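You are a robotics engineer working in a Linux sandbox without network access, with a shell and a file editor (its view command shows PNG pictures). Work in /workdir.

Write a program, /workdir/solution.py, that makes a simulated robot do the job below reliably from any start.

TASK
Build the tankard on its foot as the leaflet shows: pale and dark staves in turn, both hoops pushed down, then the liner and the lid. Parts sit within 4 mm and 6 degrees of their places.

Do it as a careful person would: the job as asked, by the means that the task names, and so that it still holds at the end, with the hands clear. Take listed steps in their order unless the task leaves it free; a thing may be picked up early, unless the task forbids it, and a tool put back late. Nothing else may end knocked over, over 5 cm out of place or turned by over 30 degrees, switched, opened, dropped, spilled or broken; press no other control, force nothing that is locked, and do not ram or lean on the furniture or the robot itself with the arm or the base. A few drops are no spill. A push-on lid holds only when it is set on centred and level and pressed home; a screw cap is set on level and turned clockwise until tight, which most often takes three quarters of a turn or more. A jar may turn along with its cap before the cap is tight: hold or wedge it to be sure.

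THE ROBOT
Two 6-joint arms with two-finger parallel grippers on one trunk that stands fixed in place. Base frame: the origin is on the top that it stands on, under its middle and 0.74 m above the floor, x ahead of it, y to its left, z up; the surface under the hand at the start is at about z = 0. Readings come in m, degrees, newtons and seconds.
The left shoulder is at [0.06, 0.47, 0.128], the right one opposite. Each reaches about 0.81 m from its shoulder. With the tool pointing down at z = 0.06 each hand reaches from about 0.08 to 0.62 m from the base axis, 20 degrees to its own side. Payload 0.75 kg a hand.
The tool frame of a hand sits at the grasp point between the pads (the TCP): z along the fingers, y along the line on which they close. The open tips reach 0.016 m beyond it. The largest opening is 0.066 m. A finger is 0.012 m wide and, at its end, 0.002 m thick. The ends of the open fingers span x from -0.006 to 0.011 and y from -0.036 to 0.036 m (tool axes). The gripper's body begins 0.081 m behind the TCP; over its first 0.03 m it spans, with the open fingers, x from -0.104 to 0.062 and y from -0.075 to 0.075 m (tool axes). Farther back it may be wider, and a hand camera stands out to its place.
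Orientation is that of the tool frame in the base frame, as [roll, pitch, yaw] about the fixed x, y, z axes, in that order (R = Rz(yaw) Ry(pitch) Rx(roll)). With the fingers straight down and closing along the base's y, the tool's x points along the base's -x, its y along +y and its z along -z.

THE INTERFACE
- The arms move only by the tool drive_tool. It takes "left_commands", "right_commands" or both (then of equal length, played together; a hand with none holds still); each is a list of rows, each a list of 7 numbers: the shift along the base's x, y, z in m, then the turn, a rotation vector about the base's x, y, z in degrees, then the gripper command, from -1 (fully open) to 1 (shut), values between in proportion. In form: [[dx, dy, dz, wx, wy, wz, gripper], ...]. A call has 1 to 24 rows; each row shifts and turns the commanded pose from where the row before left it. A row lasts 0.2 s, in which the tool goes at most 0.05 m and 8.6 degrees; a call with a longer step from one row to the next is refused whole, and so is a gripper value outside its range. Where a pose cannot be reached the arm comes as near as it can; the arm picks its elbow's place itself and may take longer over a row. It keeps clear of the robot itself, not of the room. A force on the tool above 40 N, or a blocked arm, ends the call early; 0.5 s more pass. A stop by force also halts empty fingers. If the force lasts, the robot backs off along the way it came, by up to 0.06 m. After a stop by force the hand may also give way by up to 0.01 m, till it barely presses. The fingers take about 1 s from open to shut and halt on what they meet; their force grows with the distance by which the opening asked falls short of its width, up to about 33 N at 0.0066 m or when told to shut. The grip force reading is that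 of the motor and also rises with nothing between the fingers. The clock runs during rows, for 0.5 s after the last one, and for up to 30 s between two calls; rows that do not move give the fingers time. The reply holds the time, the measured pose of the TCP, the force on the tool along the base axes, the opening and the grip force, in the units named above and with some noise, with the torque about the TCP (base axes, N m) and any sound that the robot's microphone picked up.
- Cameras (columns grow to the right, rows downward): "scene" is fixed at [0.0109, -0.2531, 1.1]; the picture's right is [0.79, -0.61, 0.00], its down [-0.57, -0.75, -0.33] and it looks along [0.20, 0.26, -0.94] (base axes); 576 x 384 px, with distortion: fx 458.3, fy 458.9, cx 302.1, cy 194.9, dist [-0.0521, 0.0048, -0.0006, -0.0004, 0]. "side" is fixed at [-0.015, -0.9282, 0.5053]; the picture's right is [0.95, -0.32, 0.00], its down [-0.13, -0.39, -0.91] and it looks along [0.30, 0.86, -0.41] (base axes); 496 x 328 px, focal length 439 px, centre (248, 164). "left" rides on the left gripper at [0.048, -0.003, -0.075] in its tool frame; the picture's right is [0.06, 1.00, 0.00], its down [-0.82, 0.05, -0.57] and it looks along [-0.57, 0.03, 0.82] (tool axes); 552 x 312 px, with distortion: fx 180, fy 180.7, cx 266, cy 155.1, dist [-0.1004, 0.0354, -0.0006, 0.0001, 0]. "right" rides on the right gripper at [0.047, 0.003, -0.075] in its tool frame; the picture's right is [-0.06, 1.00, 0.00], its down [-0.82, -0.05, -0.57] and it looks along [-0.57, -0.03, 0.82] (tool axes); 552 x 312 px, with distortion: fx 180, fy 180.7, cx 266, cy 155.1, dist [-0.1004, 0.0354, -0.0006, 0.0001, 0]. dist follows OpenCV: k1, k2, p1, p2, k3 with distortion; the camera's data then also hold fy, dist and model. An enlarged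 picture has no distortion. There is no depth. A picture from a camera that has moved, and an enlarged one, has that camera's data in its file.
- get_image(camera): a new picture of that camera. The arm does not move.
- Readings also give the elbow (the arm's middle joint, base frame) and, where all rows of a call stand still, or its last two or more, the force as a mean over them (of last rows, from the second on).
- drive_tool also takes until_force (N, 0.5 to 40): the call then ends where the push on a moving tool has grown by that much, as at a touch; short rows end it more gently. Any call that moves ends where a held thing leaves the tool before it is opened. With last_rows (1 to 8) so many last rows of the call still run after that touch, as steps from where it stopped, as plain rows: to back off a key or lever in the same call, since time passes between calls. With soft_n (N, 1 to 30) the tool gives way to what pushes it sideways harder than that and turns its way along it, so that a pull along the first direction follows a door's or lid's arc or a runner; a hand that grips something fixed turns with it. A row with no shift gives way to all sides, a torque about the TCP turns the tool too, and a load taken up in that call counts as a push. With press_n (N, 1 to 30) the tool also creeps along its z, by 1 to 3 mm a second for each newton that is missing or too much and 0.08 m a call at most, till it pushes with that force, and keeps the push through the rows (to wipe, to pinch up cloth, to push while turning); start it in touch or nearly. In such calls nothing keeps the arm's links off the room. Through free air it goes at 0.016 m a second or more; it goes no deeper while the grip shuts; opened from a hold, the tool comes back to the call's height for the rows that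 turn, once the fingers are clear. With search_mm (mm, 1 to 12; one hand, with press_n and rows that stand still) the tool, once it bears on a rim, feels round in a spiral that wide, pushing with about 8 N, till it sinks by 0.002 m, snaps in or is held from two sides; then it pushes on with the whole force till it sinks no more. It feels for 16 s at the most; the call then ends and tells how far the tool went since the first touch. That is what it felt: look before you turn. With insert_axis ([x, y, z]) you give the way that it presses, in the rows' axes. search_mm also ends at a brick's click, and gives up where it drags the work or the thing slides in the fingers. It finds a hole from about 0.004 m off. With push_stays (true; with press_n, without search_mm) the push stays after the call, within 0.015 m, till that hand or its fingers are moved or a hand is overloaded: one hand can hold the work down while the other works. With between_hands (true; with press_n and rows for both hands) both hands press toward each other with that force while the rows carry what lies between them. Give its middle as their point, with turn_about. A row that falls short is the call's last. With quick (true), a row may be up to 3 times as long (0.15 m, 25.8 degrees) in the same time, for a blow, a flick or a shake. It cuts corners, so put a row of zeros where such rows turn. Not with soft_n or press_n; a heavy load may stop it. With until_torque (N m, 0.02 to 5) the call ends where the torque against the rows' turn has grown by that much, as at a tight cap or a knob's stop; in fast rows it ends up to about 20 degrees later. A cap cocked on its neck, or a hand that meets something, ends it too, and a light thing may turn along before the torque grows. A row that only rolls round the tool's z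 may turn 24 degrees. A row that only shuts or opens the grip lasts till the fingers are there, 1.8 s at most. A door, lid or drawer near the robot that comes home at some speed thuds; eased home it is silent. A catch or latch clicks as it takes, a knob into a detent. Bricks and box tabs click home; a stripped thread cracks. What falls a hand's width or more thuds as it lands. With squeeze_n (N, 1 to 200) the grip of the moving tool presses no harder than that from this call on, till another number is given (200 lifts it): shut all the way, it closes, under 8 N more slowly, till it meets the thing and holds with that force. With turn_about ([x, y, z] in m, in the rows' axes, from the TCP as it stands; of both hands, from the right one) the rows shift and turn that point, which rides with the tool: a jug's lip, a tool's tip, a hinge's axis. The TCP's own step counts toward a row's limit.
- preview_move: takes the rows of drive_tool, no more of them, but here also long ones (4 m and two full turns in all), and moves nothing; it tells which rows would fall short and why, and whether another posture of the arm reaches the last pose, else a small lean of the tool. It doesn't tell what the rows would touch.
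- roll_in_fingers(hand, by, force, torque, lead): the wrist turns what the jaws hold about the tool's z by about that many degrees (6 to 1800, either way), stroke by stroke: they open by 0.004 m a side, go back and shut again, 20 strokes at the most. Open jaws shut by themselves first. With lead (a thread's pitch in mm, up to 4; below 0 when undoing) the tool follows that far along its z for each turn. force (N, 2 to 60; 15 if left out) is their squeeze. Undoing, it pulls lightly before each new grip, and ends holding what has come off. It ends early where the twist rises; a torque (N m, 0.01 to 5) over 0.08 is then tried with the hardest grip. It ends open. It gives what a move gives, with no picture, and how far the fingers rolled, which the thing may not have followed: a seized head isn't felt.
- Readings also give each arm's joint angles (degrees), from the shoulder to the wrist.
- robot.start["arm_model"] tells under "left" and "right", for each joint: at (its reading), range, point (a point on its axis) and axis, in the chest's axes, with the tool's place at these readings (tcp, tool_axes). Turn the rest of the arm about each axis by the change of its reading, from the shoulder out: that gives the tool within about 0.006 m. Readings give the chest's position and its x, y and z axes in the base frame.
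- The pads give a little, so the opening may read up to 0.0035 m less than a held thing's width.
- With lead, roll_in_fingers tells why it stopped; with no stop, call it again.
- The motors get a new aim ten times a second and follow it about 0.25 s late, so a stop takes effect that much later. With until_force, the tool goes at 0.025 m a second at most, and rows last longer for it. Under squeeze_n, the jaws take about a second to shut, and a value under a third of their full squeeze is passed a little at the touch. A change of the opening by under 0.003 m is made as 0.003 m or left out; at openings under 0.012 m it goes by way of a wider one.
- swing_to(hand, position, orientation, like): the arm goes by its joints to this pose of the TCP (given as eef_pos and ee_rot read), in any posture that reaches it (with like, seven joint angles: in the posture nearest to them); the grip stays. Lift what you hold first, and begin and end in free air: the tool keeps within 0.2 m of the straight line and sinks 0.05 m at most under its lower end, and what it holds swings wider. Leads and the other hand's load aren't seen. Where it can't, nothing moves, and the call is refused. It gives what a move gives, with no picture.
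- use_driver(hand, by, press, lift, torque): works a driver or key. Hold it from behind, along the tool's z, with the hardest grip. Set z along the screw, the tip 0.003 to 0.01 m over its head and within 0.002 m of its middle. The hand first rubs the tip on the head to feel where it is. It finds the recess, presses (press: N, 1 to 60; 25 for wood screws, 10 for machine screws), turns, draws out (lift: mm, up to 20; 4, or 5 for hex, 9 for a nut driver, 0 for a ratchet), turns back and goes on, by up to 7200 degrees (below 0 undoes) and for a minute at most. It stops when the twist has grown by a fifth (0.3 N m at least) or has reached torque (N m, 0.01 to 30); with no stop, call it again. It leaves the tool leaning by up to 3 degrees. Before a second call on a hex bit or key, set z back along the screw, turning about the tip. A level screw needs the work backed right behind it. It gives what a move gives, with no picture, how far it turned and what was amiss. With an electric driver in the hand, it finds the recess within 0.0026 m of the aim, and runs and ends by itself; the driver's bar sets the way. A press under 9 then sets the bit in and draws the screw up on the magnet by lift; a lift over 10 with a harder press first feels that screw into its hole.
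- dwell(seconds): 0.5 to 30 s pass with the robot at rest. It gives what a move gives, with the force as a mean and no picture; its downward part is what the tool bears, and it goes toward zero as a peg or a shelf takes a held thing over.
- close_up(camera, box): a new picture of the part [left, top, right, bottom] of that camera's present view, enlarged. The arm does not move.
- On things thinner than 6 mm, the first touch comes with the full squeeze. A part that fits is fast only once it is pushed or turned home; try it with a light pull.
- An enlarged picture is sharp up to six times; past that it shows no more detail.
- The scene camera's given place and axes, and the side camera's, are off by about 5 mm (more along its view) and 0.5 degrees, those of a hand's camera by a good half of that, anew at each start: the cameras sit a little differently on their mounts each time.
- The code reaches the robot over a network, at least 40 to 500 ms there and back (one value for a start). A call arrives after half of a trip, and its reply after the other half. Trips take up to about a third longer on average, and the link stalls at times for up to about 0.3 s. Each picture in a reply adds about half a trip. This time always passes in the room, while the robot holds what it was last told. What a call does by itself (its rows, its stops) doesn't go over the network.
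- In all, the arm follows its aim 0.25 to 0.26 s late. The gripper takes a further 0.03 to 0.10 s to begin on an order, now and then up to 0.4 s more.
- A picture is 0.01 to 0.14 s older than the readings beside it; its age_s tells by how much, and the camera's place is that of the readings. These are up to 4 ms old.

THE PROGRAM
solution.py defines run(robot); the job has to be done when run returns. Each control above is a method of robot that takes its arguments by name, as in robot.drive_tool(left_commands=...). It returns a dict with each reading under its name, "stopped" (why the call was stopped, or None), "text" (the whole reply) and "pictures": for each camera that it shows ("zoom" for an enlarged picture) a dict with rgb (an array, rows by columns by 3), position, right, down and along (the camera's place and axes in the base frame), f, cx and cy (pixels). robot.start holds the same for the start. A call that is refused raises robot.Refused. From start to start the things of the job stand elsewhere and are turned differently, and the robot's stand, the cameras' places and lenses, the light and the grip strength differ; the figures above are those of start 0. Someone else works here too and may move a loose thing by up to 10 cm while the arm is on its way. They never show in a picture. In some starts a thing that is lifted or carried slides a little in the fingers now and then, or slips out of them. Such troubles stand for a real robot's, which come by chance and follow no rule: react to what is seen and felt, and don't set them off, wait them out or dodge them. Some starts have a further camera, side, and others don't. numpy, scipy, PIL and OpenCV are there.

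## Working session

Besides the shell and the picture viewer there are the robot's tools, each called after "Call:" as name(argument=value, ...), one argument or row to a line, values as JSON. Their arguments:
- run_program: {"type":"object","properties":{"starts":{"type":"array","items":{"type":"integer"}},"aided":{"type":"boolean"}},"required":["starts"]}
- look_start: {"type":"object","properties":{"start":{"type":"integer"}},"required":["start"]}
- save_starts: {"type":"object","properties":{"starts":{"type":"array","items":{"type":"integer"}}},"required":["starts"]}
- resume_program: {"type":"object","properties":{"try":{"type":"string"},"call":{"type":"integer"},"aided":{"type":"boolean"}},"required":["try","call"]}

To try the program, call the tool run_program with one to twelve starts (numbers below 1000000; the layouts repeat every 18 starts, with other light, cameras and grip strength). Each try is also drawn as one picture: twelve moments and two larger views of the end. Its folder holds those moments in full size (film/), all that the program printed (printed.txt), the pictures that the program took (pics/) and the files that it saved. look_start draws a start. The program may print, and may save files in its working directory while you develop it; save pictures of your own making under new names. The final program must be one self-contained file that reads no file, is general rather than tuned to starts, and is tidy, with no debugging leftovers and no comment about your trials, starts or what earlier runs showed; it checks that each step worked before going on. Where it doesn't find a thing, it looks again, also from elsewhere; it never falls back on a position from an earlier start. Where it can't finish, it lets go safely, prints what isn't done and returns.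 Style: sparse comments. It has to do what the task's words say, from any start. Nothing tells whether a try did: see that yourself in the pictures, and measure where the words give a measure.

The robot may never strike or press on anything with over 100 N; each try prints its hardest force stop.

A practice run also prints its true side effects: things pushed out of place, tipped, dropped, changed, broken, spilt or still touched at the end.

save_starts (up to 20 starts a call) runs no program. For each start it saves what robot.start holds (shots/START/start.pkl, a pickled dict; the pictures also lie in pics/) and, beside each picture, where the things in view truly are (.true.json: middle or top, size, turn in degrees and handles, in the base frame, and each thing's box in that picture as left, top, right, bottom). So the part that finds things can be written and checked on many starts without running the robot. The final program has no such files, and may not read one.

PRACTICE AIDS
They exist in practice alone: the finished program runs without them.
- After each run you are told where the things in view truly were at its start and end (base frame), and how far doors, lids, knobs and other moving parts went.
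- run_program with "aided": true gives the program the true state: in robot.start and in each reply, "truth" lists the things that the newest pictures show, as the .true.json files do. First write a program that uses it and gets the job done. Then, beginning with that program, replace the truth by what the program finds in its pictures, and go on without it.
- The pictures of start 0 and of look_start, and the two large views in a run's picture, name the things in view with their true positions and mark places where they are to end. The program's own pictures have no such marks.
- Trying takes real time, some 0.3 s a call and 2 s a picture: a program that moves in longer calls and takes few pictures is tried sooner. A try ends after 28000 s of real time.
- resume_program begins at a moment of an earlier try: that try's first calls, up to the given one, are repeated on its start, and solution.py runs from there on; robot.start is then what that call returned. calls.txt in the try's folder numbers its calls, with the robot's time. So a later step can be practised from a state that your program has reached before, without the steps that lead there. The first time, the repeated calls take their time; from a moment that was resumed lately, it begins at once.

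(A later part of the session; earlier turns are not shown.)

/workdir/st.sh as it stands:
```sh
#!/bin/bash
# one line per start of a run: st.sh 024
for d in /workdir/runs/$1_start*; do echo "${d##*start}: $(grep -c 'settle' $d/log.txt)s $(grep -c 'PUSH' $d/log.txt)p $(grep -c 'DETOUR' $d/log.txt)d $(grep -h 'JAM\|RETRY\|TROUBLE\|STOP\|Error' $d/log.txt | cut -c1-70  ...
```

Call:
run_program(
  starts=[81,82,83,84,85,86,87,88,89,90,91,92],
  aided=true,
)

```text
start 81: the program ran to its end; ended at 934 s after 702 calls; force stops 0; side effects: none; picture: runs/037_start81/film.png
truly, at the start (base frame, m): pale stave middle [0.263, 0.155, 0.067], turned -180.0 degrees; pale stave middle [0.308, 0.155, 0.067], turned -180.0 degrees; pale stave middle [0.353, 0.155, 0.067], turned -180.0 degrees; pale stave middle [0.398, 0.155, 0.067], turned -180.0 degrees; pale stave middle [0.443, 0.155, 0.067], turned -180.0 degrees; pale stave middle [0.488, 0.155, 0.067], turned -180.0 degrees; dark stave middle [0.262, -0.135, 0.067], turned 0.0 degrees; dark stave middle [0.307, -0.135, 0.067], turned 0.0 degrees; dark stave middle [0.352, -0.135, 0.067], turned 0.0 degrees; dark stave middle [0.397, -0.135, 0.067], turned 0.0 degrees; dark stave middle [0.442, -0.135, 0.067], turned 0.0 degrees; dark stave middle [0.487, -0.135, 0.067], turned 0.0 degrees; plain hoop middle [0.208, 0.011, 0.008], turned 24.0 degrees; handle hoop middle [0.117, -0.198, 0.016], turned 122.0 degrees; steel liner middle [0.454, 0.262, 0.064], turned -122.0 degrees; tankard lid middle [0.512, -0.269, 0.022], turned -26.0 degrees
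truly, at the end (base frame, m): pale stave middle [0.348, 0.045, 0.071], turned -150.0 degrees; pale stave middle [0.329, 0.009, 0.071], turned -90.0 degrees; pale stave middle [0.349, -0.026, 0.071], turned -30.0 degrees; pale stave middle [0.39, -0.025, 0.071], turned 31.0 degrees; pale stave middle [0.41, 0.01, 0.071], turned 91.0 degrees; pale stave middle [0.389, 0.045, 0.071], turned 150.0 degrees; dark stave middle [0.334, 0.03, 0.071], turned -120.0 degrees; dark stave middle [0.334, -0.011, 0.071], turned -60.0 degrees; dark stave middle [0.37, -0.031, 0.071], turned 1.0 degrees; dark stave middle [0.405, -0.01, 0.071], turned 61.0 degrees; dark stave middle [0.369, 0.05, 0.071], turned -180.0 degrees; dark stave middle [0.405, 0.03, 0.071], turned 121.0 degrees; plain hoop middle [0.369, 0.011, 0.052], turned -21.0 degrees; handle hoop middle [0.369, -0.011, 0.083], turned -91.0 degrees; steel liner middle [0.369, 0.009, 0.088], turned -170.0 degrees; tankard lid middle [0.37, 0.009, 0.165], turned 4.0 degrees
done

start 82: the program ran to its end; ended at 756 s after 421 calls; force stops 0; side effects: none; picture: runs/037_start82/film.png
truly, at the start (base frame, m): pale stave middle [0.263, 0.105, 0.067], turned -180.0 degrees; pale stave middle [0.308, 0.105, 0.067], turned -180.0 degrees; pale stave middle [0.353, 0.105, 0.067], turned -180.0 degrees; pale stave middle [0.398, 0.105, 0.067], turned -180.0 degrees; pale stave middle [0.443, 0.105, 0.067], turned -180.0 degrees; pale stave middle [0.488, 0.105, 0.067], turned -180.0 degrees; dark stave middle [0.262, -0.185, 0.067], turned 0.0 degrees; dark stave middle [0.307, -0.185, 0.067], turned 0.0 degrees; dark stave middle [0.352, -0.185, 0.067], turned 0.0 degrees; dark stave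 middle [0.397, -0.185, 0.067], turned 0.0 degrees; dark stave middle [0.442, -0.185, 0.067], turned 0.0 degrees; dark stave middle [0.487, -0.185, 0.067], turned 0.0 degrees; plain hoop middle [0.38, 0.216, 0.008], turned 117.0 degrees; handle hoop middle [0.315, -0.302, 0.041], turned -180.0 degrees; steel liner middle [0.18, 0.028, 0.064], turned 44.0 degrees; tankard lid middle [0.535, -0.321, 0.022], turned 122.0 degrees
truly, at the end (base frame, m): pale stave middle [0.35, -0.004, 0.071], turned -151.0 degrees; pale stave middle [0.329, -0.041, 0.071], turned -90.0 degrees; pale stave middle [0.351, -0.076, 0.071], turned -30.0 degrees; pale stave middle [0.392, -0.075, 0.071], turned 31.0 degrees; pale stave middle [0.412, -0.039, 0.071], turned 89.0 degrees; pale stave middle [0.392, -0.003, 0.071], turned 149.0 degrees; dark stave middle [0.334, -0.02, 0.071], turned -121.0 degrees; dark stave middle [0.335, -0.062, 0.071], turned -60.0 degrees; dark stave middle [0.372, -0.081, 0.071], turned 1.0 degrees; dark stave middle [0.407, -0.06, 0.071], turned 60.0 degrees; dark stave middle [0.371, 0.001, 0.071], turned 180.0 degrees; dark stave middle [0.406, -0.019, 0.071], turned 119.0 degrees; plain hoop middle [0.37, -0.039, 0.052], turned -16.0 degrees; handle hoop middle [0.315, -0.302, 0.041], turned -180.0 degrees; steel liner middle [0.18, 0.028, 0.064], turned 44.0 degrees; tankard lid middle [0.535, -0.321, 0.022], turned 122.0 degrees
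the left arm cannot reach
not done: plain hoop handle hoop liner lid

start 83: the program ran to its end; ended at 916 s after 687 calls; force stops 0; side effects: none; picture: runs/037_start83/film.png
truly, at the start (base frame, m): pale stave middle [0.263, 0.155, 0.067], turned -180.0 degrees; pale stave middle [0.308, 0.155, 0.067], turned -180.0 degrees; pale stave middle [0.353, 0.155, 0.067], turned -180.0 degrees; pale stave middle [0.398, 0.155, 0.067], turned -180.0 degrees; pale stave middle [0.443, 0.155, 0.067], turned -180.0 degrees; pale stave middle [0.488, 0.155, 0.067], turned -180.0 degrees; dark stave middle [0.262, -0.135, 0.067], turned 0.0 degrees; dark stave middle [0.307, -0.135, 0.067], turned 0.0 degrees; dark stave middle [0.352, -0.135, 0.067], turned 0.0 degrees; dark stave middle [0.397, -0.135, 0.067], turned 0.0 degrees; dark stave middle [0.442, -0.135, 0.067], turned 0.0 degrees; dark stave middle [0.487, -0.135, 0.067], turned 0.0 degrees; plain hoop middle [0.325, 0.263, 0.008], turned -100.0 degrees; handle hoop middle [0.165, -0.293, 0.016], turned 3.0 degrees; steel liner middle [0.215, 0.082, 0.064], turned -148.0 degrees; tankard lid middle [0.536, -0.316, 0.022], turned -24.0 degrees
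truly, at the end (base frame, m): pale stave middle [0.349, 0.045, 0.071], turned -150.0 degrees; pale stave middle [0.33, 0.009, 0.071], turned -90.0 degrees; pale stave middle [0.35, -0.026, 0.071], turned -30.0 degrees; pale stave middle [0.391, -0.025, 0.071], turned 31.0 degrees; pale stave middle [0.411, 0.01, 0.071], turned 90.0 degrees; pale stave middle [0.39, 0.045, 0.071], turned 150.0 degrees; dark stave middle [0.335, 0.03, 0.071], turned -119.0 degrees; dark stave middle [0.335, -0.011, 0.071], turned -60.0 degrees; dark stave middle [0.371, -0.031, 0.071], turned 1.0 degrees; dark stave middle [0.406, -0.01, 0.071], turned 60.0 degrees; dark stave middle [0.37, 0.051, 0.071], turned 180.0 degrees; dark stave middle [0.405, 0.03, 0.071], turned 121.0 degrees; plain hoop middle [0.37, 0.011, 0.052], turned 159.0 degrees; handle hoop middle [0.37, -0.011, 0.083], turned -91.0 degrees; steel liner middle [0.37, 0.01, 0.088], turned -132.0 degrees; tankard lid middle [0.369, 0.01, 0.165], turned 20.0 degrees
done

start 84: the program ran to its end; ended at 973 s after 643 calls; force stops 0; side effects: none; picture: runs/037_start84/film.png
truly, at the start (base frame, m): pale stave middle [0.263, 0.155, 0.067], turned -180.0 degrees; pale stave middle [0.308, 0.155, 0.067], turned -180.0 degrees; pale stave middle [0.353, 0.155, 0.067], turned -180.0 degrees; pale stave middle [0.398, 0.155, 0.067], turned -180.0 degrees; pale stave middle [0.443, 0.155, 0.067], turned -180.0 degrees; pale stave middle [0.488, 0.155, 0.067], turned -180.0 degrees; dark stave middle [0.262, -0.135, 0.067], turned 0.0 degrees; dark stave middle [0.307, -0.135, 0.067], turned 0.0 degrees; dark stave middle [0.352, -0.135, 0.067], turned 0.0 degrees; dark stave middle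 [0.397, -0.135, 0.067], turned 0.0 degrees; dark stave middle [0.442, -0.135, 0.067], turned 0.0 degrees; dark stave middle [0.487, -0.135, 0.067], turned 0.0 degrees; plain hoop middle [0.437, 0.282, 0.008], turned 114.0 degrees; handle hoop middle [0.22, -0.262, 0.016], turned -50.0 degrees; steel liner middle [0.573, 0.294, 0.064], turned -142.0 degrees; tankard lid middle [0.553, -0.304, 0.022], turned -141.0 degrees
truly, at the end (base frame, m): pale stave middle [0.349, 0.045, 0.071], turned -150.0 degrees; pale stave middle [0.329, 0.009, 0.071], turned -90.0 degrees; pale stave middle [0.349, -0.026, 0.071], turned -30.0 degrees; pale stave middle [0.39, -0.026, 0.071], turned 31.0 degrees; pale stave middle [0.41, 0.01, 0.071], turned 90.0 degrees; pale stave middle [0.39, 0.045, 0.071], turned 151.0 degrees; dark stave middle [0.334, 0.03, 0.071], turned -120.0 degrees; dark stave middle [0.334, -0.011, 0.071], turned -60.0 degrees; dark stave middle [0.369, -0.031, 0.07], turned 0.0 degrees; dark stave middle [0.369, 0.05, 0.071], turned -180.0 degrees; dark stave middle [0.405, -0.011, 0.071], turned 61.0 degrees; dark stave middle [0.405, 0.03, 0.071], turned 120.0 degrees; plain hoop middle [0.369, 0.01, 0.052], turned 28.0 degrees; handle hoop middle [0.369, -0.011, 0.083], turned -90.0 degrees; steel liner middle [0.37, 0.009, 0.088], turned 167.0 degrees; tankard lid middle [0.369, 0.01, 0.165], turned -96.0 degrees
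done

start 85: the program ran to its end; ended at 1086 s after 649 calls; force stops 0; side effects: none; picture: runs/037_start85/film.png
truly, at the start (base frame, m): pale stave middle [0.163, 0.155, 0.067], turned -180.0 degrees; pale stave middle [0.208, 0.155, 0.067], turned -180.0 degrees; pale stave middle [0.253, 0.155, 0.067], turned -180.0 degrees; pale stave middle [0.298, 0.155, 0.067], turned -180.0 degrees; pale stave middle [0.343, 0.155, 0.067], turned -180.0 degrees; pale stave middle [0.388, 0.155, 0.067], turned -180.0 degrees; dark stave middle [0.162, -0.135, 0.067], turned 0.0 degrees; dark stave middle [0.207, -0.135, 0.067], turned 0.0 degrees; dark stave middle [0.252, -0.135, 0.067], turned 0.0 degrees; dark stave middle [0.297, -0.135, 0.067], turned 0.0 degrees; dark stave middle [0.342, -0.135, 0.067], turned 0.0 degrees; dark stave middle [0.387, -0.135, 0.067], turned 0.0 degrees; plain hoop middle [0.16, 0.298, 0.008], turned -144.0 degrees; handle hoop middle [0.367, -0.352, 0.036], turned -170.0 degrees; steel liner middle [0.335, 0.309, 0.064], turned -59.0 degrees; tankard lid middle [0.389, -0.257, 0.022], turned 164.0 degrees
truly, at the end (base frame, m): pale stave middle [0.249, 0.045, 0.071], turned -150.0 degrees; pale stave middle [0.228, 0.009, 0.071], turned -89.0 degrees; pale stave middle [0.25, -0.026, 0.071], turned -28.0 degrees; pale stave middle [0.291, -0.025, 0.071], turned 31.0 degrees; pale stave middle [0.31, 0.01, 0.071], turned 91.0 degrees; pale stave middle [0.29, 0.046, 0.071], turned 149.0 degrees; dark stave middle [0.234, 0.03, 0.071], turned -120.0 degrees; dark stave middle [0.234, -0.011, 0.071], turned -59.0 degrees; dark stave middle [0.27, -0.031, 0.071], turned 0.0 degrees; dark stave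 middle [0.305, -0.01, 0.071], turned 62.0 degrees; dark stave middle [0.269, 0.051, 0.071], turned 180.0 degrees; dark stave middle [0.304, 0.031, 0.071], turned 120.0 degrees; plain hoop middle [0.269, 0.01, 0.052], turned 168.0 degrees; handle hoop middle [0.269, -0.011, 0.084], turned -92.0 degrees; steel liner middle [0.269, 0.009, 0.088], turned -85.0 degrees; tankard lid middle [0.269, 0.01, 0.165], turned -165.0 degrees
done

start 86: the program ran to its end; ended at 994 s after 671 calls; force stops 0; side effects: none; picture: runs/037_start86/film.png
truly, at the start (base frame, m): pale stave middle [0.262, 0.105, 0.067], turned -180.0 degrees; pale stave middle [0.307, 0.105, 0.067], turned -180.0 degrees; pale stave middle [0.352, 0.105, 0.067], turned -180.0 degrees; pale stave middle [0.397, 0.105, 0.067], turned -180.0 degrees; pale stave middle [0.442, 0.105, 0.067], turned -180.0 degrees; pale stave middle [0.487, 0.105, 0.067], turned -180.0 degrees; dark stave middle [0.263, -0.184, 0.067], turned 0.0 degrees; dark stave middle [0.308, -0.184, 0.067], turned 0.0 degrees; dark stave middle [0.353, -0.184, 0.067], turned 0.0 degrees; dark stave middle [0.398, -0.184, 0.067], turned 0.0 degrees; dark stave middle [0.443, -0.184, 0.067], turned 0.0 degrees; dark stave middle [0.488, -0.184, 0.067], turned 0.0 degrees; plain hoop middle [0.177, 0.205, 0.008], turned 145.0 degrees; handle hoop middle [0.315, -0.302, 0.041], turned -180.0 degrees; steel liner middle [0.379, 0.204, 0.064], turned 126.0 degrees; tankard lid middle [0.459, -0.358, 0.022], turned 55.0 degrees
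truly, at the end (base frame, m): pale stave middle [0.349, -0.005, 0.071], turned -150.0 degrees; pale stave middle [0.349, -0.076, 0.071], turned -31.0 degrees; pale stave middle [0.39, -0.076, 0.071], turned 30.0 degrees; pale stave middle [0.329, -0.04, 0.071], turned -91.0 degrees; pale stave middle [0.41, -0.04, 0.071], turned 90.0 degrees; pale stave middle [0.39, -0.005, 0.071], turned 151.0 degrees; dark stave middle [0.334, -0.02, 0.071], turned -121.0 degrees; dark stave middle [0.334, -0.06, 0.071], turned -60.0 degrees; dark stave middle [0.369, -0.081, 0.071], turned 0.0 degrees; dark stave middle [0.405, -0.061, 0.071], turned 60.0 degrees; dark stave middle [0.37, 0.0, 0.071], turned -179.0 degrees; dark stave middle [0.405, -0.02, 0.071], turned 120.0 degrees; plain hoop middle [0.369, -0.04, 0.052], turned 143.0 degrees; handle hoop middle [0.37, -0.061, 0.083], turned -90.0 degrees; steel liner middle [0.37, -0.041, 0.088], turned 111.0 degrees; tankard lid middle [0.371, -0.04, 0.165], turned 85.0 degrees
done

start 87: the program ran to its end; ended at 1173 s after 659 calls; force stops 0; side effects: none; picture: runs/037_start87/film.png
truly, at the start (base frame, m): pale stave middle [0.213, 0.155, 0.067], turned -180.0 degrees; pale stave middle [0.258, 0.155, 0.067], turned -180.0 degrees; pale stave middle [0.303, 0.155, 0.067], turned -180.0 degrees; pale stave middle [0.348, 0.155, 0.067], turned -180.0 degrees; pale stave middle [0.393, 0.155, 0.067], turned -180.0 degrees; pale stave middle [0.438, 0.155, 0.067], turned -180.0 degrees; dark stave middle [0.212, -0.135, 0.067], turned 0.0 degrees; dark stave middle [0.257, -0.135, 0.067], turned 0.0 degrees; dark stave middle [0.302, -0.135, 0.067], turned 0.0 degrees; dark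 stave middle [0.347, -0.135, 0.067], turned 0.0 degrees; dark stave middle [0.392, -0.135, 0.067], turned 0.0 degrees; dark stave middle [0.437, -0.135, 0.067], turned 0.0 degrees; plain hoop middle [0.496, 0.305, 0.008], turned -117.0 degrees; handle hoop middle [0.147, -0.257, 0.016], turned 134.0 degrees; steel liner middle [0.261, 0.299, 0.064], turned 19.0 degrees; tankard lid middle [0.448, -0.291, 0.022], turned -25.0 degrees
truly, at the end (base frame, m): pale stave middle [0.299, 0.044, 0.071], turned -150.0 degrees; pale stave middle [0.28, 0.009, 0.071], turned -89.0 degrees; pale stave middle [0.3, -0.026, 0.07], turned -30.0 degrees; pale stave middle [0.341, -0.026, 0.071], turned 31.0 degrees; pale stave middle [0.361, 0.009, 0.071], turned 90.0 degrees; pale stave middle [0.341, 0.045, 0.071], turned 150.0 degrees; dark stave middle [0.285, 0.029, 0.071], turned -120.0 degrees; dark stave middle [0.285, -0.012, 0.071], turned -60.0 degrees; dark stave middle [0.321, -0.032, 0.07], turned 1.0 degrees; dark stave middle [0.32, 0.05, 0.071], turned 180.0 degrees; dark stave middle [0.356, -0.011, 0.071], turned 60.0 degrees; dark stave middle [0.356, 0.03, 0.071], turned 120.0 degrees; plain hoop middle [0.321, 0.01, 0.052], turned -129.0 degrees; handle hoop middle [0.321, -0.011, 0.083], turned -90.0 degrees; steel liner middle [0.32, 0.009, 0.088], turned 20.0 degrees; tankard lid middle [0.32, 0.01, 0.165], turned 5.0 degrees
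done

start 88: the program ran to its end; ended at 1098 s after 678 calls; force stops 0; side effects: none; picture: runs/037_start88/film.png
truly, at the start (base frame, m): pale stave middle [0.162, 0.105, 0.067], turned -180.0 degrees; pale stave middle [0.207, 0.105, 0.067], turned -180.0 degrees; pale stave middle [0.252, 0.105, 0.067], turned -180.0 degrees; pale stave middle [0.297, 0.105, 0.067], turned -180.0 degrees; pale stave middle [0.342, 0.105, 0.067], turned -180.0 degrees; pale stave middle [0.387, 0.105, 0.067], turned -180.0 degrees; dark stave middle [0.163, -0.184, 0.067], turned 0.0 degrees; dark stave middle [0.208, -0.184, 0.067], turned 0.0 degrees; dark stave middle [0.253, -0.184, 0.067], turned 0.0 degrees; dark stave middle [0.298, -0.184, 0.067], turned 0.0 degrees; dark stave middle [0.343, -0.184, 0.067], turned 0.0 degrees; dark stave middle [0.388, -0.184, 0.067], turned 0.0 degrees; plain hoop middle [0.068, 0.288, 0.008], turned 36.0 degrees; handle hoop middle [0.018, -0.224, 0.016], turned -80.0 degrees; steel liner middle [0.457, 0.278, 0.064], turned 2.0 degrees; tankard lid middle [0.366, -0.281, 0.022], turned 99.0 degrees
truly, at the end (base frame, m): pale stave middle [0.249, -0.005, 0.071], turned -150.0 degrees; pale stave middle [0.229, -0.04, 0.071], turned -89.0 degrees; pale stave middle [0.251, -0.075, 0.071], turned -29.0 degrees; pale stave middle [0.291, -0.075, 0.071], turned 30.0 degrees; pale stave middle [0.311, -0.039, 0.071], turned 90.0 degrees; pale stave middle [0.291, -0.004, 0.071], turned 151.0 degrees; dark stave middle [0.235, -0.02, 0.071], turned -120.0 degrees; dark stave middle [0.235, -0.06, 0.071], turned -59.0 degrees; dark stave middle [0.271, -0.081, 0.071], turned 1.0 degrees; dark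 stave middle [0.306, -0.06, 0.071], turned 61.0 degrees; dark stave middle [0.27, 0.001, 0.071], turned -179.0 degrees; dark stave middle [0.306, -0.019, 0.071], turned 121.0 degrees; plain hoop middle [0.27, -0.04, 0.052], turned 95.0 degrees; handle hoop middle [0.271, -0.06, 0.084], turned -90.0 degrees; steel liner middle [0.271, -0.039, 0.088], turned -27.0 degrees; tankard lid middle [0.271, -0.039, 0.165], turned 143.0 degrees
done

start 89: the program ran to its end; ended at 92 s after 40 calls; force stops 0; side effects: none; picture: runs/037_start89/film.png
truly, at the start (base frame, m): pale stave middle [0.213, 0.105, 0.067], turned -180.0 degrees; pale stave middle [0.258, 0.105, 0.067], turned -180.0 degrees; pale stave middle [0.303, 0.105, 0.067], turned -180.0 degrees; pale stave middle [0.348, 0.105, 0.067], turned -180.0 degrees; pale stave middle [0.393, 0.105, 0.067], turned -180.0 degrees; pale stave middle [0.438, 0.105, 0.067], turned -180.0 degrees; dark stave middle [0.212, -0.185, 0.067], turned 0.0 degrees; dark stave middle [0.257, -0.185, 0.067], turned 0.0 degrees; dark stave middle [0.302, -0.185, 0.067], turned 0.0 degrees; dark stave middle [0.347, -0.185, 0.067], turned 0.0 degrees; dark stave middle [0.392, -0.185, 0.067], turned 0.0 degrees; dark stave middle [0.437, -0.185, 0.067], turned 0.0 degrees; plain hoop middle [0.25, 0.23, 0.008], turned -85.0 degrees; handle hoop middle [0.265, -0.302, 0.041], turned -180.0 degrees; steel liner middle [0.427, 0.189, 0.064], turned -174.0 degrees; tankard lid middle [0.438, -0.322, 0.022], turned -121.0 degrees
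truly, at the end (base frame, m): pale stave middle [0.213, 0.105, 0.067], turned -180.0 degrees; pale stave middle [0.258, 0.105, 0.067], turned -180.0 degrees; pale stave middle [0.303, 0.105, 0.067], turned -180.0 degrees; pale stave middle [0.348, 0.105, 0.067], turned -180.0 degrees; pale stave middle [0.393, 0.105, 0.067], turned -180.0 degrees; pale stave middle [0.438, 0.105, 0.067], turned -180.0 degrees; dark stave middle [0.212, -0.185, 0.067], turned 0.0 degrees; dark stave middle [0.257, -0.185, 0.067], turned 0.0 degrees; dark stave middle [0.302, -0.185, 0.067], turned 0.0 degrees; dark stave middle [0.347, -0.185, 0.067], turned 0.0 degrees; dark stave middle [0.392, -0.185, 0.067], turned 0.0 degrees; dark stave middle [0.437, -0.185, 0.067], turned 0.0 degrees; plain hoop middle [0.25, 0.23, 0.008], turned -85.0 degrees; handle hoop middle [0.265, -0.302, 0.041], turned -180.0 degrees; steel liner middle [0.427, 0.189, 0.064], turned -174.0 degrees; tankard lid middle [0.438, -0.322, 0.022], turned -121.0 degrees
the right camera does not see the foot
not done: staves plain hoop handle hoop liner lid

start 90: the program ran to its end; ended at 1052 s after 642 calls; force stops 0; side effects: none; picture: runs/037_start90/film.png
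truly, at the start (base frame, m): pale stave middle [0.212, 0.105, 0.067], turned -180.0 degrees; pale stave middle [0.257, 0.105, 0.067], turned -180.0 degrees; pale stave middle [0.302, 0.105, 0.067], turned -180.0 degrees; pale stave middle [0.347, 0.105, 0.067], turned -180.0 degrees; pale stave middle [0.392, 0.105, 0.067], turned -180.0 degrees; pale stave middle [0.437, 0.105, 0.067], turned -180.0 degrees; dark stave middle [0.213, -0.184, 0.067], turned 0.0 degrees; dark stave middle [0.258, -0.184, 0.067], turned 0.0 degrees; dark stave middle [0.303, -0.184, 0.067], turned 0.0 degrees; dark stave middle [0.348, -0.184, 0.067], turned 0.0 degrees; dark stave middle [0.393, -0.184, 0.067], turned 0.0 degrees; dark stave middle [0.438, -0.184, 0.067], turned 0.0 degrees; plain hoop middle [0.119, 0.286, 0.008], turned 166.0 degrees; handle hoop middle [0.339, -0.383, 0.016], turned -160.0 degrees; steel liner middle [0.329, 0.244, 0.064], turned 71.0 degrees; tankard lid middle [0.498, -0.362, 0.022], turned -164.0 degrees
truly, at the end (base frame, m): pale stave middle [0.3, -0.005, 0.071], turned -150.0 degrees; pale stave middle [0.28, -0.041, 0.071], turned -90.0 degrees; pale stave middle [0.301, -0.076, 0.071], turned -30.0 degrees; pale stave middle [0.342, -0.076, 0.071], turned 31.0 degrees; pale stave middle [0.362, -0.04, 0.071], turned 91.0 degrees; pale stave middle [0.341, -0.005, 0.071], turned 151.0 degrees; dark stave middle [0.285, -0.02, 0.071], turned -121.0 degrees; dark stave middle [0.286, -0.061, 0.071], turned -59.0 degrees; dark stave middle [0.322, -0.081, 0.071], turned 0.0 degrees; dark stave middle [0.357, -0.061, 0.071], turned 61.0 degrees; dark stave middle [0.321, 0.0, 0.071], turned -179.0 degrees; dark stave middle [0.356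, -0.02, 0.071], turned 121.0 degrees; plain hoop middle [0.321, -0.04, 0.052], turned 43.0 degrees; handle hoop middle [0.321, -0.061, 0.083], turned -91.0 degrees; steel liner middle [0.322, -0.041, 0.088], turned 35.0 degrees; tankard lid middle [0.321, -0.041, 0.165], turned -120.0 degrees
done

start 91: the program ran to its end; ended at 1181 s after 682 calls; force stops 0; side effects: none; picture: runs/037_start91/film.png
truly, at the start (base frame, m): pale stave middle [0.262, 0.155, 0.067], turned -180.0 degrees; pale stave middle [0.307, 0.155, 0.067], turned -180.0 degrees; pale stave middle [0.352, 0.155, 0.067], turned -180.0 degrees; pale stave middle [0.397, 0.155, 0.067], turned -180.0 degrees; pale stave middle [0.442, 0.155, 0.067], turned -180.0 degrees; pale stave middle [0.487, 0.155, 0.067], turned -180.0 degrees; dark stave middle [0.263, -0.134, 0.067], turned 0.0 degrees; dark stave middle [0.308, -0.134, 0.067], turned 0.0 degrees; dark stave middle [0.353, -0.134, 0.067], turned 0.0 degrees; dark stave middle [0.398, -0.134, 0.067], turned 0.0 degrees; dark stave middle [0.443, -0.134, 0.067], turned 0.0 degrees; dark stave middle [0.488, -0.134, 0.067], turned 0.0 degrees; plain hoop middle [0.223, 0.038, 0.008], turned -59.0 degrees; handle hoop middle [0.248, -0.372, 0.016], turned 132.0 degrees; steel liner middle [0.41, 0.252, 0.064], turned -153.0 degrees; tankard lid middle [0.452, -0.326, 0.022], turned -80.0 degrees
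truly, at the end (base frame, m): pale stave middle [0.351, 0.045, 0.071], turned -149.0 degrees; pale stave middle [0.33, 0.009, 0.071], turned -90.0 degrees; pale stave middle [0.351, -0.026, 0.071], turned -30.0 degrees; pale stave middle [0.392, -0.025, 0.071], turned 31.0 degrees; pale stave middle [0.412, 0.01, 0.071], turned 91.0 degrees; pale stave middle [0.392, 0.045, 0.071], turned 151.0 degrees; dark stave middle [0.336, 0.03, 0.071], turned -120.0 degrees; dark stave middle [0.336, -0.012, 0.071], turned -60.0 degrees; dark stave middle [0.372, -0.031, 0.071], turned 0.0 degrees; dark stave middle [0.371, 0.051, 0.071], turned -179.0 degrees; dark stave middle [0.407, -0.01, 0.071], turned 61.0 degrees; dark stave middle [0.406, 0.03, 0.071], turned 120.0 degrees; plain hoop middle [0.372, 0.01, 0.052], turned -102.0 degrees; handle hoop middle [0.372, -0.011, 0.084], turned -89.0 degrees; steel liner middle [0.372, 0.01, 0.088], turned 170.0 degrees; tankard lid middle [0.372, 0.01, 0.165], turned -35.0 degrees
done

start 92: the program ran to its end; ended at 1125 s after 722 calls; force stops 0; side effects: none; picture: runs/037_start92/film.png
truly, at the start (base frame, m): pale stave middle [0.263, 0.105, 0.067], turned -180.0 degrees; pale stave middle [0.308, 0.105, 0.067], turned -180.0 degrees; pale stave middle [0.353, 0.105, 0.067], turned -180.0 degrees; pale stave middle [0.398, 0.105, 0.067], turned -180.0 degrees; pale stave middle [0.443, 0.105, 0.067], turned -180.0 degrees; pale stave middle [0.488, 0.105, 0.067], turned -180.0 degrees; dark stave middle [0.262, -0.185, 0.067], turned 0.0 degrees; dark stave middle [0.307, -0.185, 0.067], turned 0.0 degrees; dark stave middle [0.352, -0.185, 0.067], turned 0.0 degrees; dark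 stave middle [0.397, -0.185, 0.067], turned 0.0 degrees; dark stave middle [0.442, -0.185, 0.067], turned 0.0 degrees; dark stave middle [0.487, -0.185, 0.067], turned 0.0 degrees; plain hoop middle [0.255, 0.264, 0.008], turned -172.0 degrees; handle hoop middle [0.217, -0.345, 0.016], turned -12.0 degrees; steel liner middle [0.39, 0.242, 0.064], turned 67.0 degrees; tankard lid middle [0.472, -0.375, 0.022], turned -37.0 degrees
truly, at the end (base frame, m): pale stave middle [0.35, -0.005, 0.071], turned -151.0 degrees; pale stave middle [0.33, -0.04, 0.071], turned -90.0 degrees; pale stave middle [0.35, -0.076, 0.071], turned -30.0 degrees; pale stave middle [0.391, -0.076, 0.071], turned 30.0 degrees; pale stave middle [0.412, -0.041, 0.071], turned 91.0 degrees; pale stave middle [0.391, -0.005, 0.071], turned 150.0 degrees; dark stave middle [0.335, -0.02, 0.071], turned -120.0 degrees; dark stave middle [0.335, -0.061, 0.071], turned -60.0 degrees; dark stave middle [0.37, -0.081, 0.071], turned 0.0 degrees; dark stave middle [0.406, -0.061, 0.071], turned 60.0 degrees; dark stave middle [0.371, 0.0, 0.071], turned 179.0 degrees; dark stave middle [0.406, -0.02, 0.071], turned 121.0 degrees; plain hoop middle [0.37, -0.039, 0.052], turned 158.0 degrees; handle hoop middle [0.37, -0.061, 0.083], turned -92.0 degrees; steel liner middle [0.371, -0.041, 0.088], turned 68.0 degrees; tankard lid middle [0.37, -0.041, 0.165], turned 8.0 degrees
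done
```

```bash
cd /workdir; ./st.sh 037; grep -H SHORT runs/037*/log.txt | cut -c6-200 | head -20
```

```text
81: 79s 2p 1d   end 12 71 tilt 1 | plain [-1. 1. 52.] 1 | handle [ -1. -21. 83.] 4 -91 | steel [-1. -1. 88.] 0 | tankard [ 0. -1. 165.] 0
82: 73s 0p 3d [415] RETRY plain hoop the left arm cannot reach;[415] TROUBLE the left arm cannot reach;  fail 12 71 tilt 4 | plain [ 0. 0. 52.] 0
 end 12 71 tilt 1 | plain [ 0. 1. 52.] 0
83: 96s 2p 1d   end 12 71 tilt 1 | plain [ 0. 1. 52.] 1 | handle [ 0. -21. 83.] 4 -91 | steel [ 0. 0. 88.] 0 | tankard [ -1. 0. 165.] 0
84: 74s 2p 1d   end 12 71 tilt 1 | plain [-1. 0. 52.] 1 | handle [ -1. -21. 83.] 4 -90 | steel [ 0. -1. 88.] 0 | tankard [ -1. 0. 165.] 0
85: 98s 2p 1d   end 12 71 tilt 1 | plain [-1. 0. 52.] 1 | handle [ -1. -21. 84.] 3 -92 | steel [-1. -1. 88.] 0 | tankard [ -1. 0. 165.] 0
86: 102s 2p 0d   end 12 71 tilt 1 | plain [-1. 0. 52.] 1 | handle [ 0. -21. 83.] 4 -90 | steel [ 0. -1. 88.] 0 | tankard [ 1. 0. 165.] 0
87: 78s 2p 2d [429] RETRY handle hoop the handle hoop has been moved;  end 12 71 tilt 1 | plain [ 1. 0. 52.] 1 | handle [ 1. -21. 83.] 4 -90 | steel [ 0. -1. 88.] 0 | tankard [ 0. 0. 165.] 0
88: 114s 2p 1d   end 12 71 tilt 1 | plain [ 0. 0. 52.] 1 | handle [ 1. -20. 84.] 3 -90 | steel [ 1. 1. 88.] 0 | tankard [ 1. 1. 165.] 0
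89: 0s 0p 0d [35] TROUBLE the right camera does not see the foot;  fail
 end
90: 81s 2p 1d   end 12 71 tilt 1 | plain [ 1. 0. 52.] 1 | handle [ 1. -21. 83.] 5 -91 | steel [ 2. -1. 88.] 0 | tankard [ 1. -1. 165.] 0
91: 83s 2p 1d   end 12 71 tilt 1 | plain [ 2. 0. 52.] 1 | handle [ 2. -21. 84.] 4 -89 | steel [ 2. 0. 88.] 0 | tankard [ 2. 0. 165.] 0
92: 125s 2p 1d [561] STOP drive_tool stopped in row 6 (left hand): the held thing lef;[561] RETRY liner it slipped out of the fingers;  end 12 71 tilt 1 | plain [ 0. 1. 52.] 1 | handle [ 0. -21. 83.] 5 -92 | steel [ 1. -1. 88.] 0 | tankard [ 0. -1. 165.] 0
037_start91/log.txt:[163] SHORT left  row 1 (row 1: the arm can't take that pose from this posture; short by 0.0 m and 3.0 degrees)
```

```bash
cd /workdir; tail -32 runs/037_start82/log.txt | cut -c1-200; echo; cut -c1-200 runs/037_start89/log.txt; echo; grep -n '^\[1\(5[5-9]\|6[0-9]\|70\)\]' runs/037_start91/log.txt | cut -c1-180
```

```text
[389] see left 178 0.76 [ 0.19  1.9   5.66 -0.09 -0.05 -4.92]
[389] SPOT liner [-190.   72.    0.] [-189.81   73.9     5.66] 0.76 0
[389] PLAN plain hoop 40.83 left 0.00 -105.01 [-26.93  39.65]
[392] see left 138 0.87 [ 0.79 -0.37  0.01 -0.88  1.69 -0.15]
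[392] SPOT plain hoop [  9.06 257.23  -0.46] [  8.5  256.56  -0.43] 0.87 0
[394] settle [ 1.72 -0.41 -0.  ] 1.04 [-0.07  0.03 -0.29  0.05 -0.05 -0.15] [1 1 1 1 1 1]
[395] settle [ 0.18  0.3  -0.  ] 0.64 [ 0.09 -0.15  0.1  -0.11 -0.19 -0.12] [0 1 1 0 1 0]
[396] width 2.30 [-0.31  0.97 -1.06]
[398] see left 89 0.80 [-0.96 -1.87  0.35 -0.32  0.36  0.61]
[403] fix right (268, 0.9) [-0.02  0.13 -0.26  0.02  0.01 -0.01]
[404] see left 87 0.74 [-1.86  0.73 -0.55 -0.14 -0.54 -0.3 ]
[405] fix left (238, 0.61) [ 0.49 -0.69  1.16  0.25  0.16 -0.22]
[406] see left 88 0.73 [-0.06  0.03 -0.05 -0.    0.03  0.01]
[406] see right 149 0.84 [ 0.9  -1.22 -0.27 -0.08  0.22  0.23]
[406] fused [ 0.57 -0.07  0.22 -0.05  0.13  0.02] truth-own [0.  0.5 0.1] truth-fused [ 0.3  0.  -0.1]
[406] see right 217 0.75 [ 0.93 -0.04  0.03 -0.01 -0.28  1.07]
[408] settle [ 0.17  0.84 -0.  ] 10.22 [ 0.05 -0.24  0.43  0.09 -0.39  0.11] [1 1 1 1 1 1]
[409] settle [-1.53  0.09 -0.  ] 10.25 [ 0.02 -0.32  0.51 -0.04 -0.01 -0.07] [1 0 0 1 0 1]
[410] settle [-0.49 -0.38 -0.  ] 6.51 [ 0.06  0.61 -0.54 -0.27  0.55 -0.03] [0 1 1 0 1 0]
[411] entry [ -0.09   0.05 -12.35] [0.97 0.76 0.01]
[412] see left 80 0.82 [-1.51  0.08  0.19 -0.26 -0.33 -0.08]
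[413] fix left (178, 0.62) [ 0.13  0.47 -0.36 -0.12  0.01 -0.03]
[414] see left 82 0.78 [-0.03 -0.01  0.    0.04 -0.03 -0.01]
[414] see right 109 0.76 [ 0.08 -1.47 -0.56  0.17  0.32  0.26]
[414] fused [-0.08 -0.09  0.09  0.11  0.18  0.02] truth-own [0.4 0.1 0.1] truth-fused [ 0.3  0.1 -0. ]
[414] see right 277 0.70 [ 2.01  1.15 -0.04  0.34 -0.36  0.9 ]
[414] sway [ 0.62 -0.09  0.  ] [0.79 0.76 0.  ]
[414] entry [  1.31  -2.34 -11.96] [ 1.17  0.76 -0.03]
[415] RETRY plain hoop the left arm cannot reach
[415] TROUBLE the left arm cannot reach
[416] TRUTH fail 12 staves [ 1.25 -0.33 71.  ] zmax 71.00 tilt 4 | plain [ 0.  0. 52.] 0
[421] TRUTH end 12 staves [ 0.92  0.08 71.  ] zmax 71.00 tilt 1 | plain [ 0.  1. 52.] 0

[6] fix left (491, 0.82) [-4.71 11.89  1.   -1.44  0.82 -1.41]
[8] fix left (629, 0.84) [ 0.32 -0.35  0.26  0.1  -0.21  0.12]
[10] fix left (481, 0.83) [ 0.28  1.1   0.45  0.    0.08 -0.13]
[12] fix left (444, 0.88) [ 0.12  0.86  0.03  0.04 -0.09  0.  ]
[14] fix left (424, 0.81) [ 0.08 -0.4  -0.18  0.07 -0.04  0.04]
[17] fix right None [0. 0. 0. 0. 0. 0.]
[19] fix right None [0. 0. 0. 0. 0. 0.]
[21] fix right None [0. 0. 0. 0. 0. 0.]
[23] fix right None [0. 0. 0. 0. 0. 0.]
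[25] fix right None [0. 0. 0. 0. 0. 0.]
[27] fix right None [0. 0. 0. 0. 0. 0.]
[29] fix right None [0. 0. 0. 0. 0. 0.]
[31] fix right None [0. 0. 0. 0. 0. 0.]
[33] fix right None [0. 0. 0. 0. 0. 0.]
[35] fix right None [0. 0. 0. 0. 0. 0.]
[35] TROUBLE the right camera does not see the foot
[36] TRUTH fail
[40] TRUTH end

100:[155] see left 116 0.90 [ 1.98  0.07 -0.03  0.14 -0.77  0.43]
101:[156] fix left (448, 0.86) [ 0.17 -1.24  0.19  0.14  0.16 -0.01]
102:[158] settle [0.13 0.94 0.  ] 9.21 [ 0.05  0.02 -0.28  0.11  0.22 -0.09] [1 1 1 1 1 1]
103:[159] settle [-0.47  0.3   0.  ] 8.70 [-0.04 -0.22  0.24  0.12 -0.12  0.01] [1 0 0 1 0 1]
104:[160] entry [-0.87  0.89 -5.25] [0.09 0.68 0.21]
105:[161] seat [ 0.58 -1.63 10.86 -0.61 -0.38 -0.06] [ 12.4 -13.    7.2]
106:[163] SHORT left  row 1 (row 1: the arm can't take that pose from this posture; short by 0.0 m and 3.0 degrees)
107:[166] see left 74 0.77 [ 0.71 -1.25  0.64  0.04 -0.12 -1.66]
108:[166] least 0.01
109:[166] PLAN 330 (-1, 4) [('right', 330, 15)]
110:[170] fix right (146, 0.88) [-0.11 -0.08 -0.68 -0.05 -0.04 -0.04]
```

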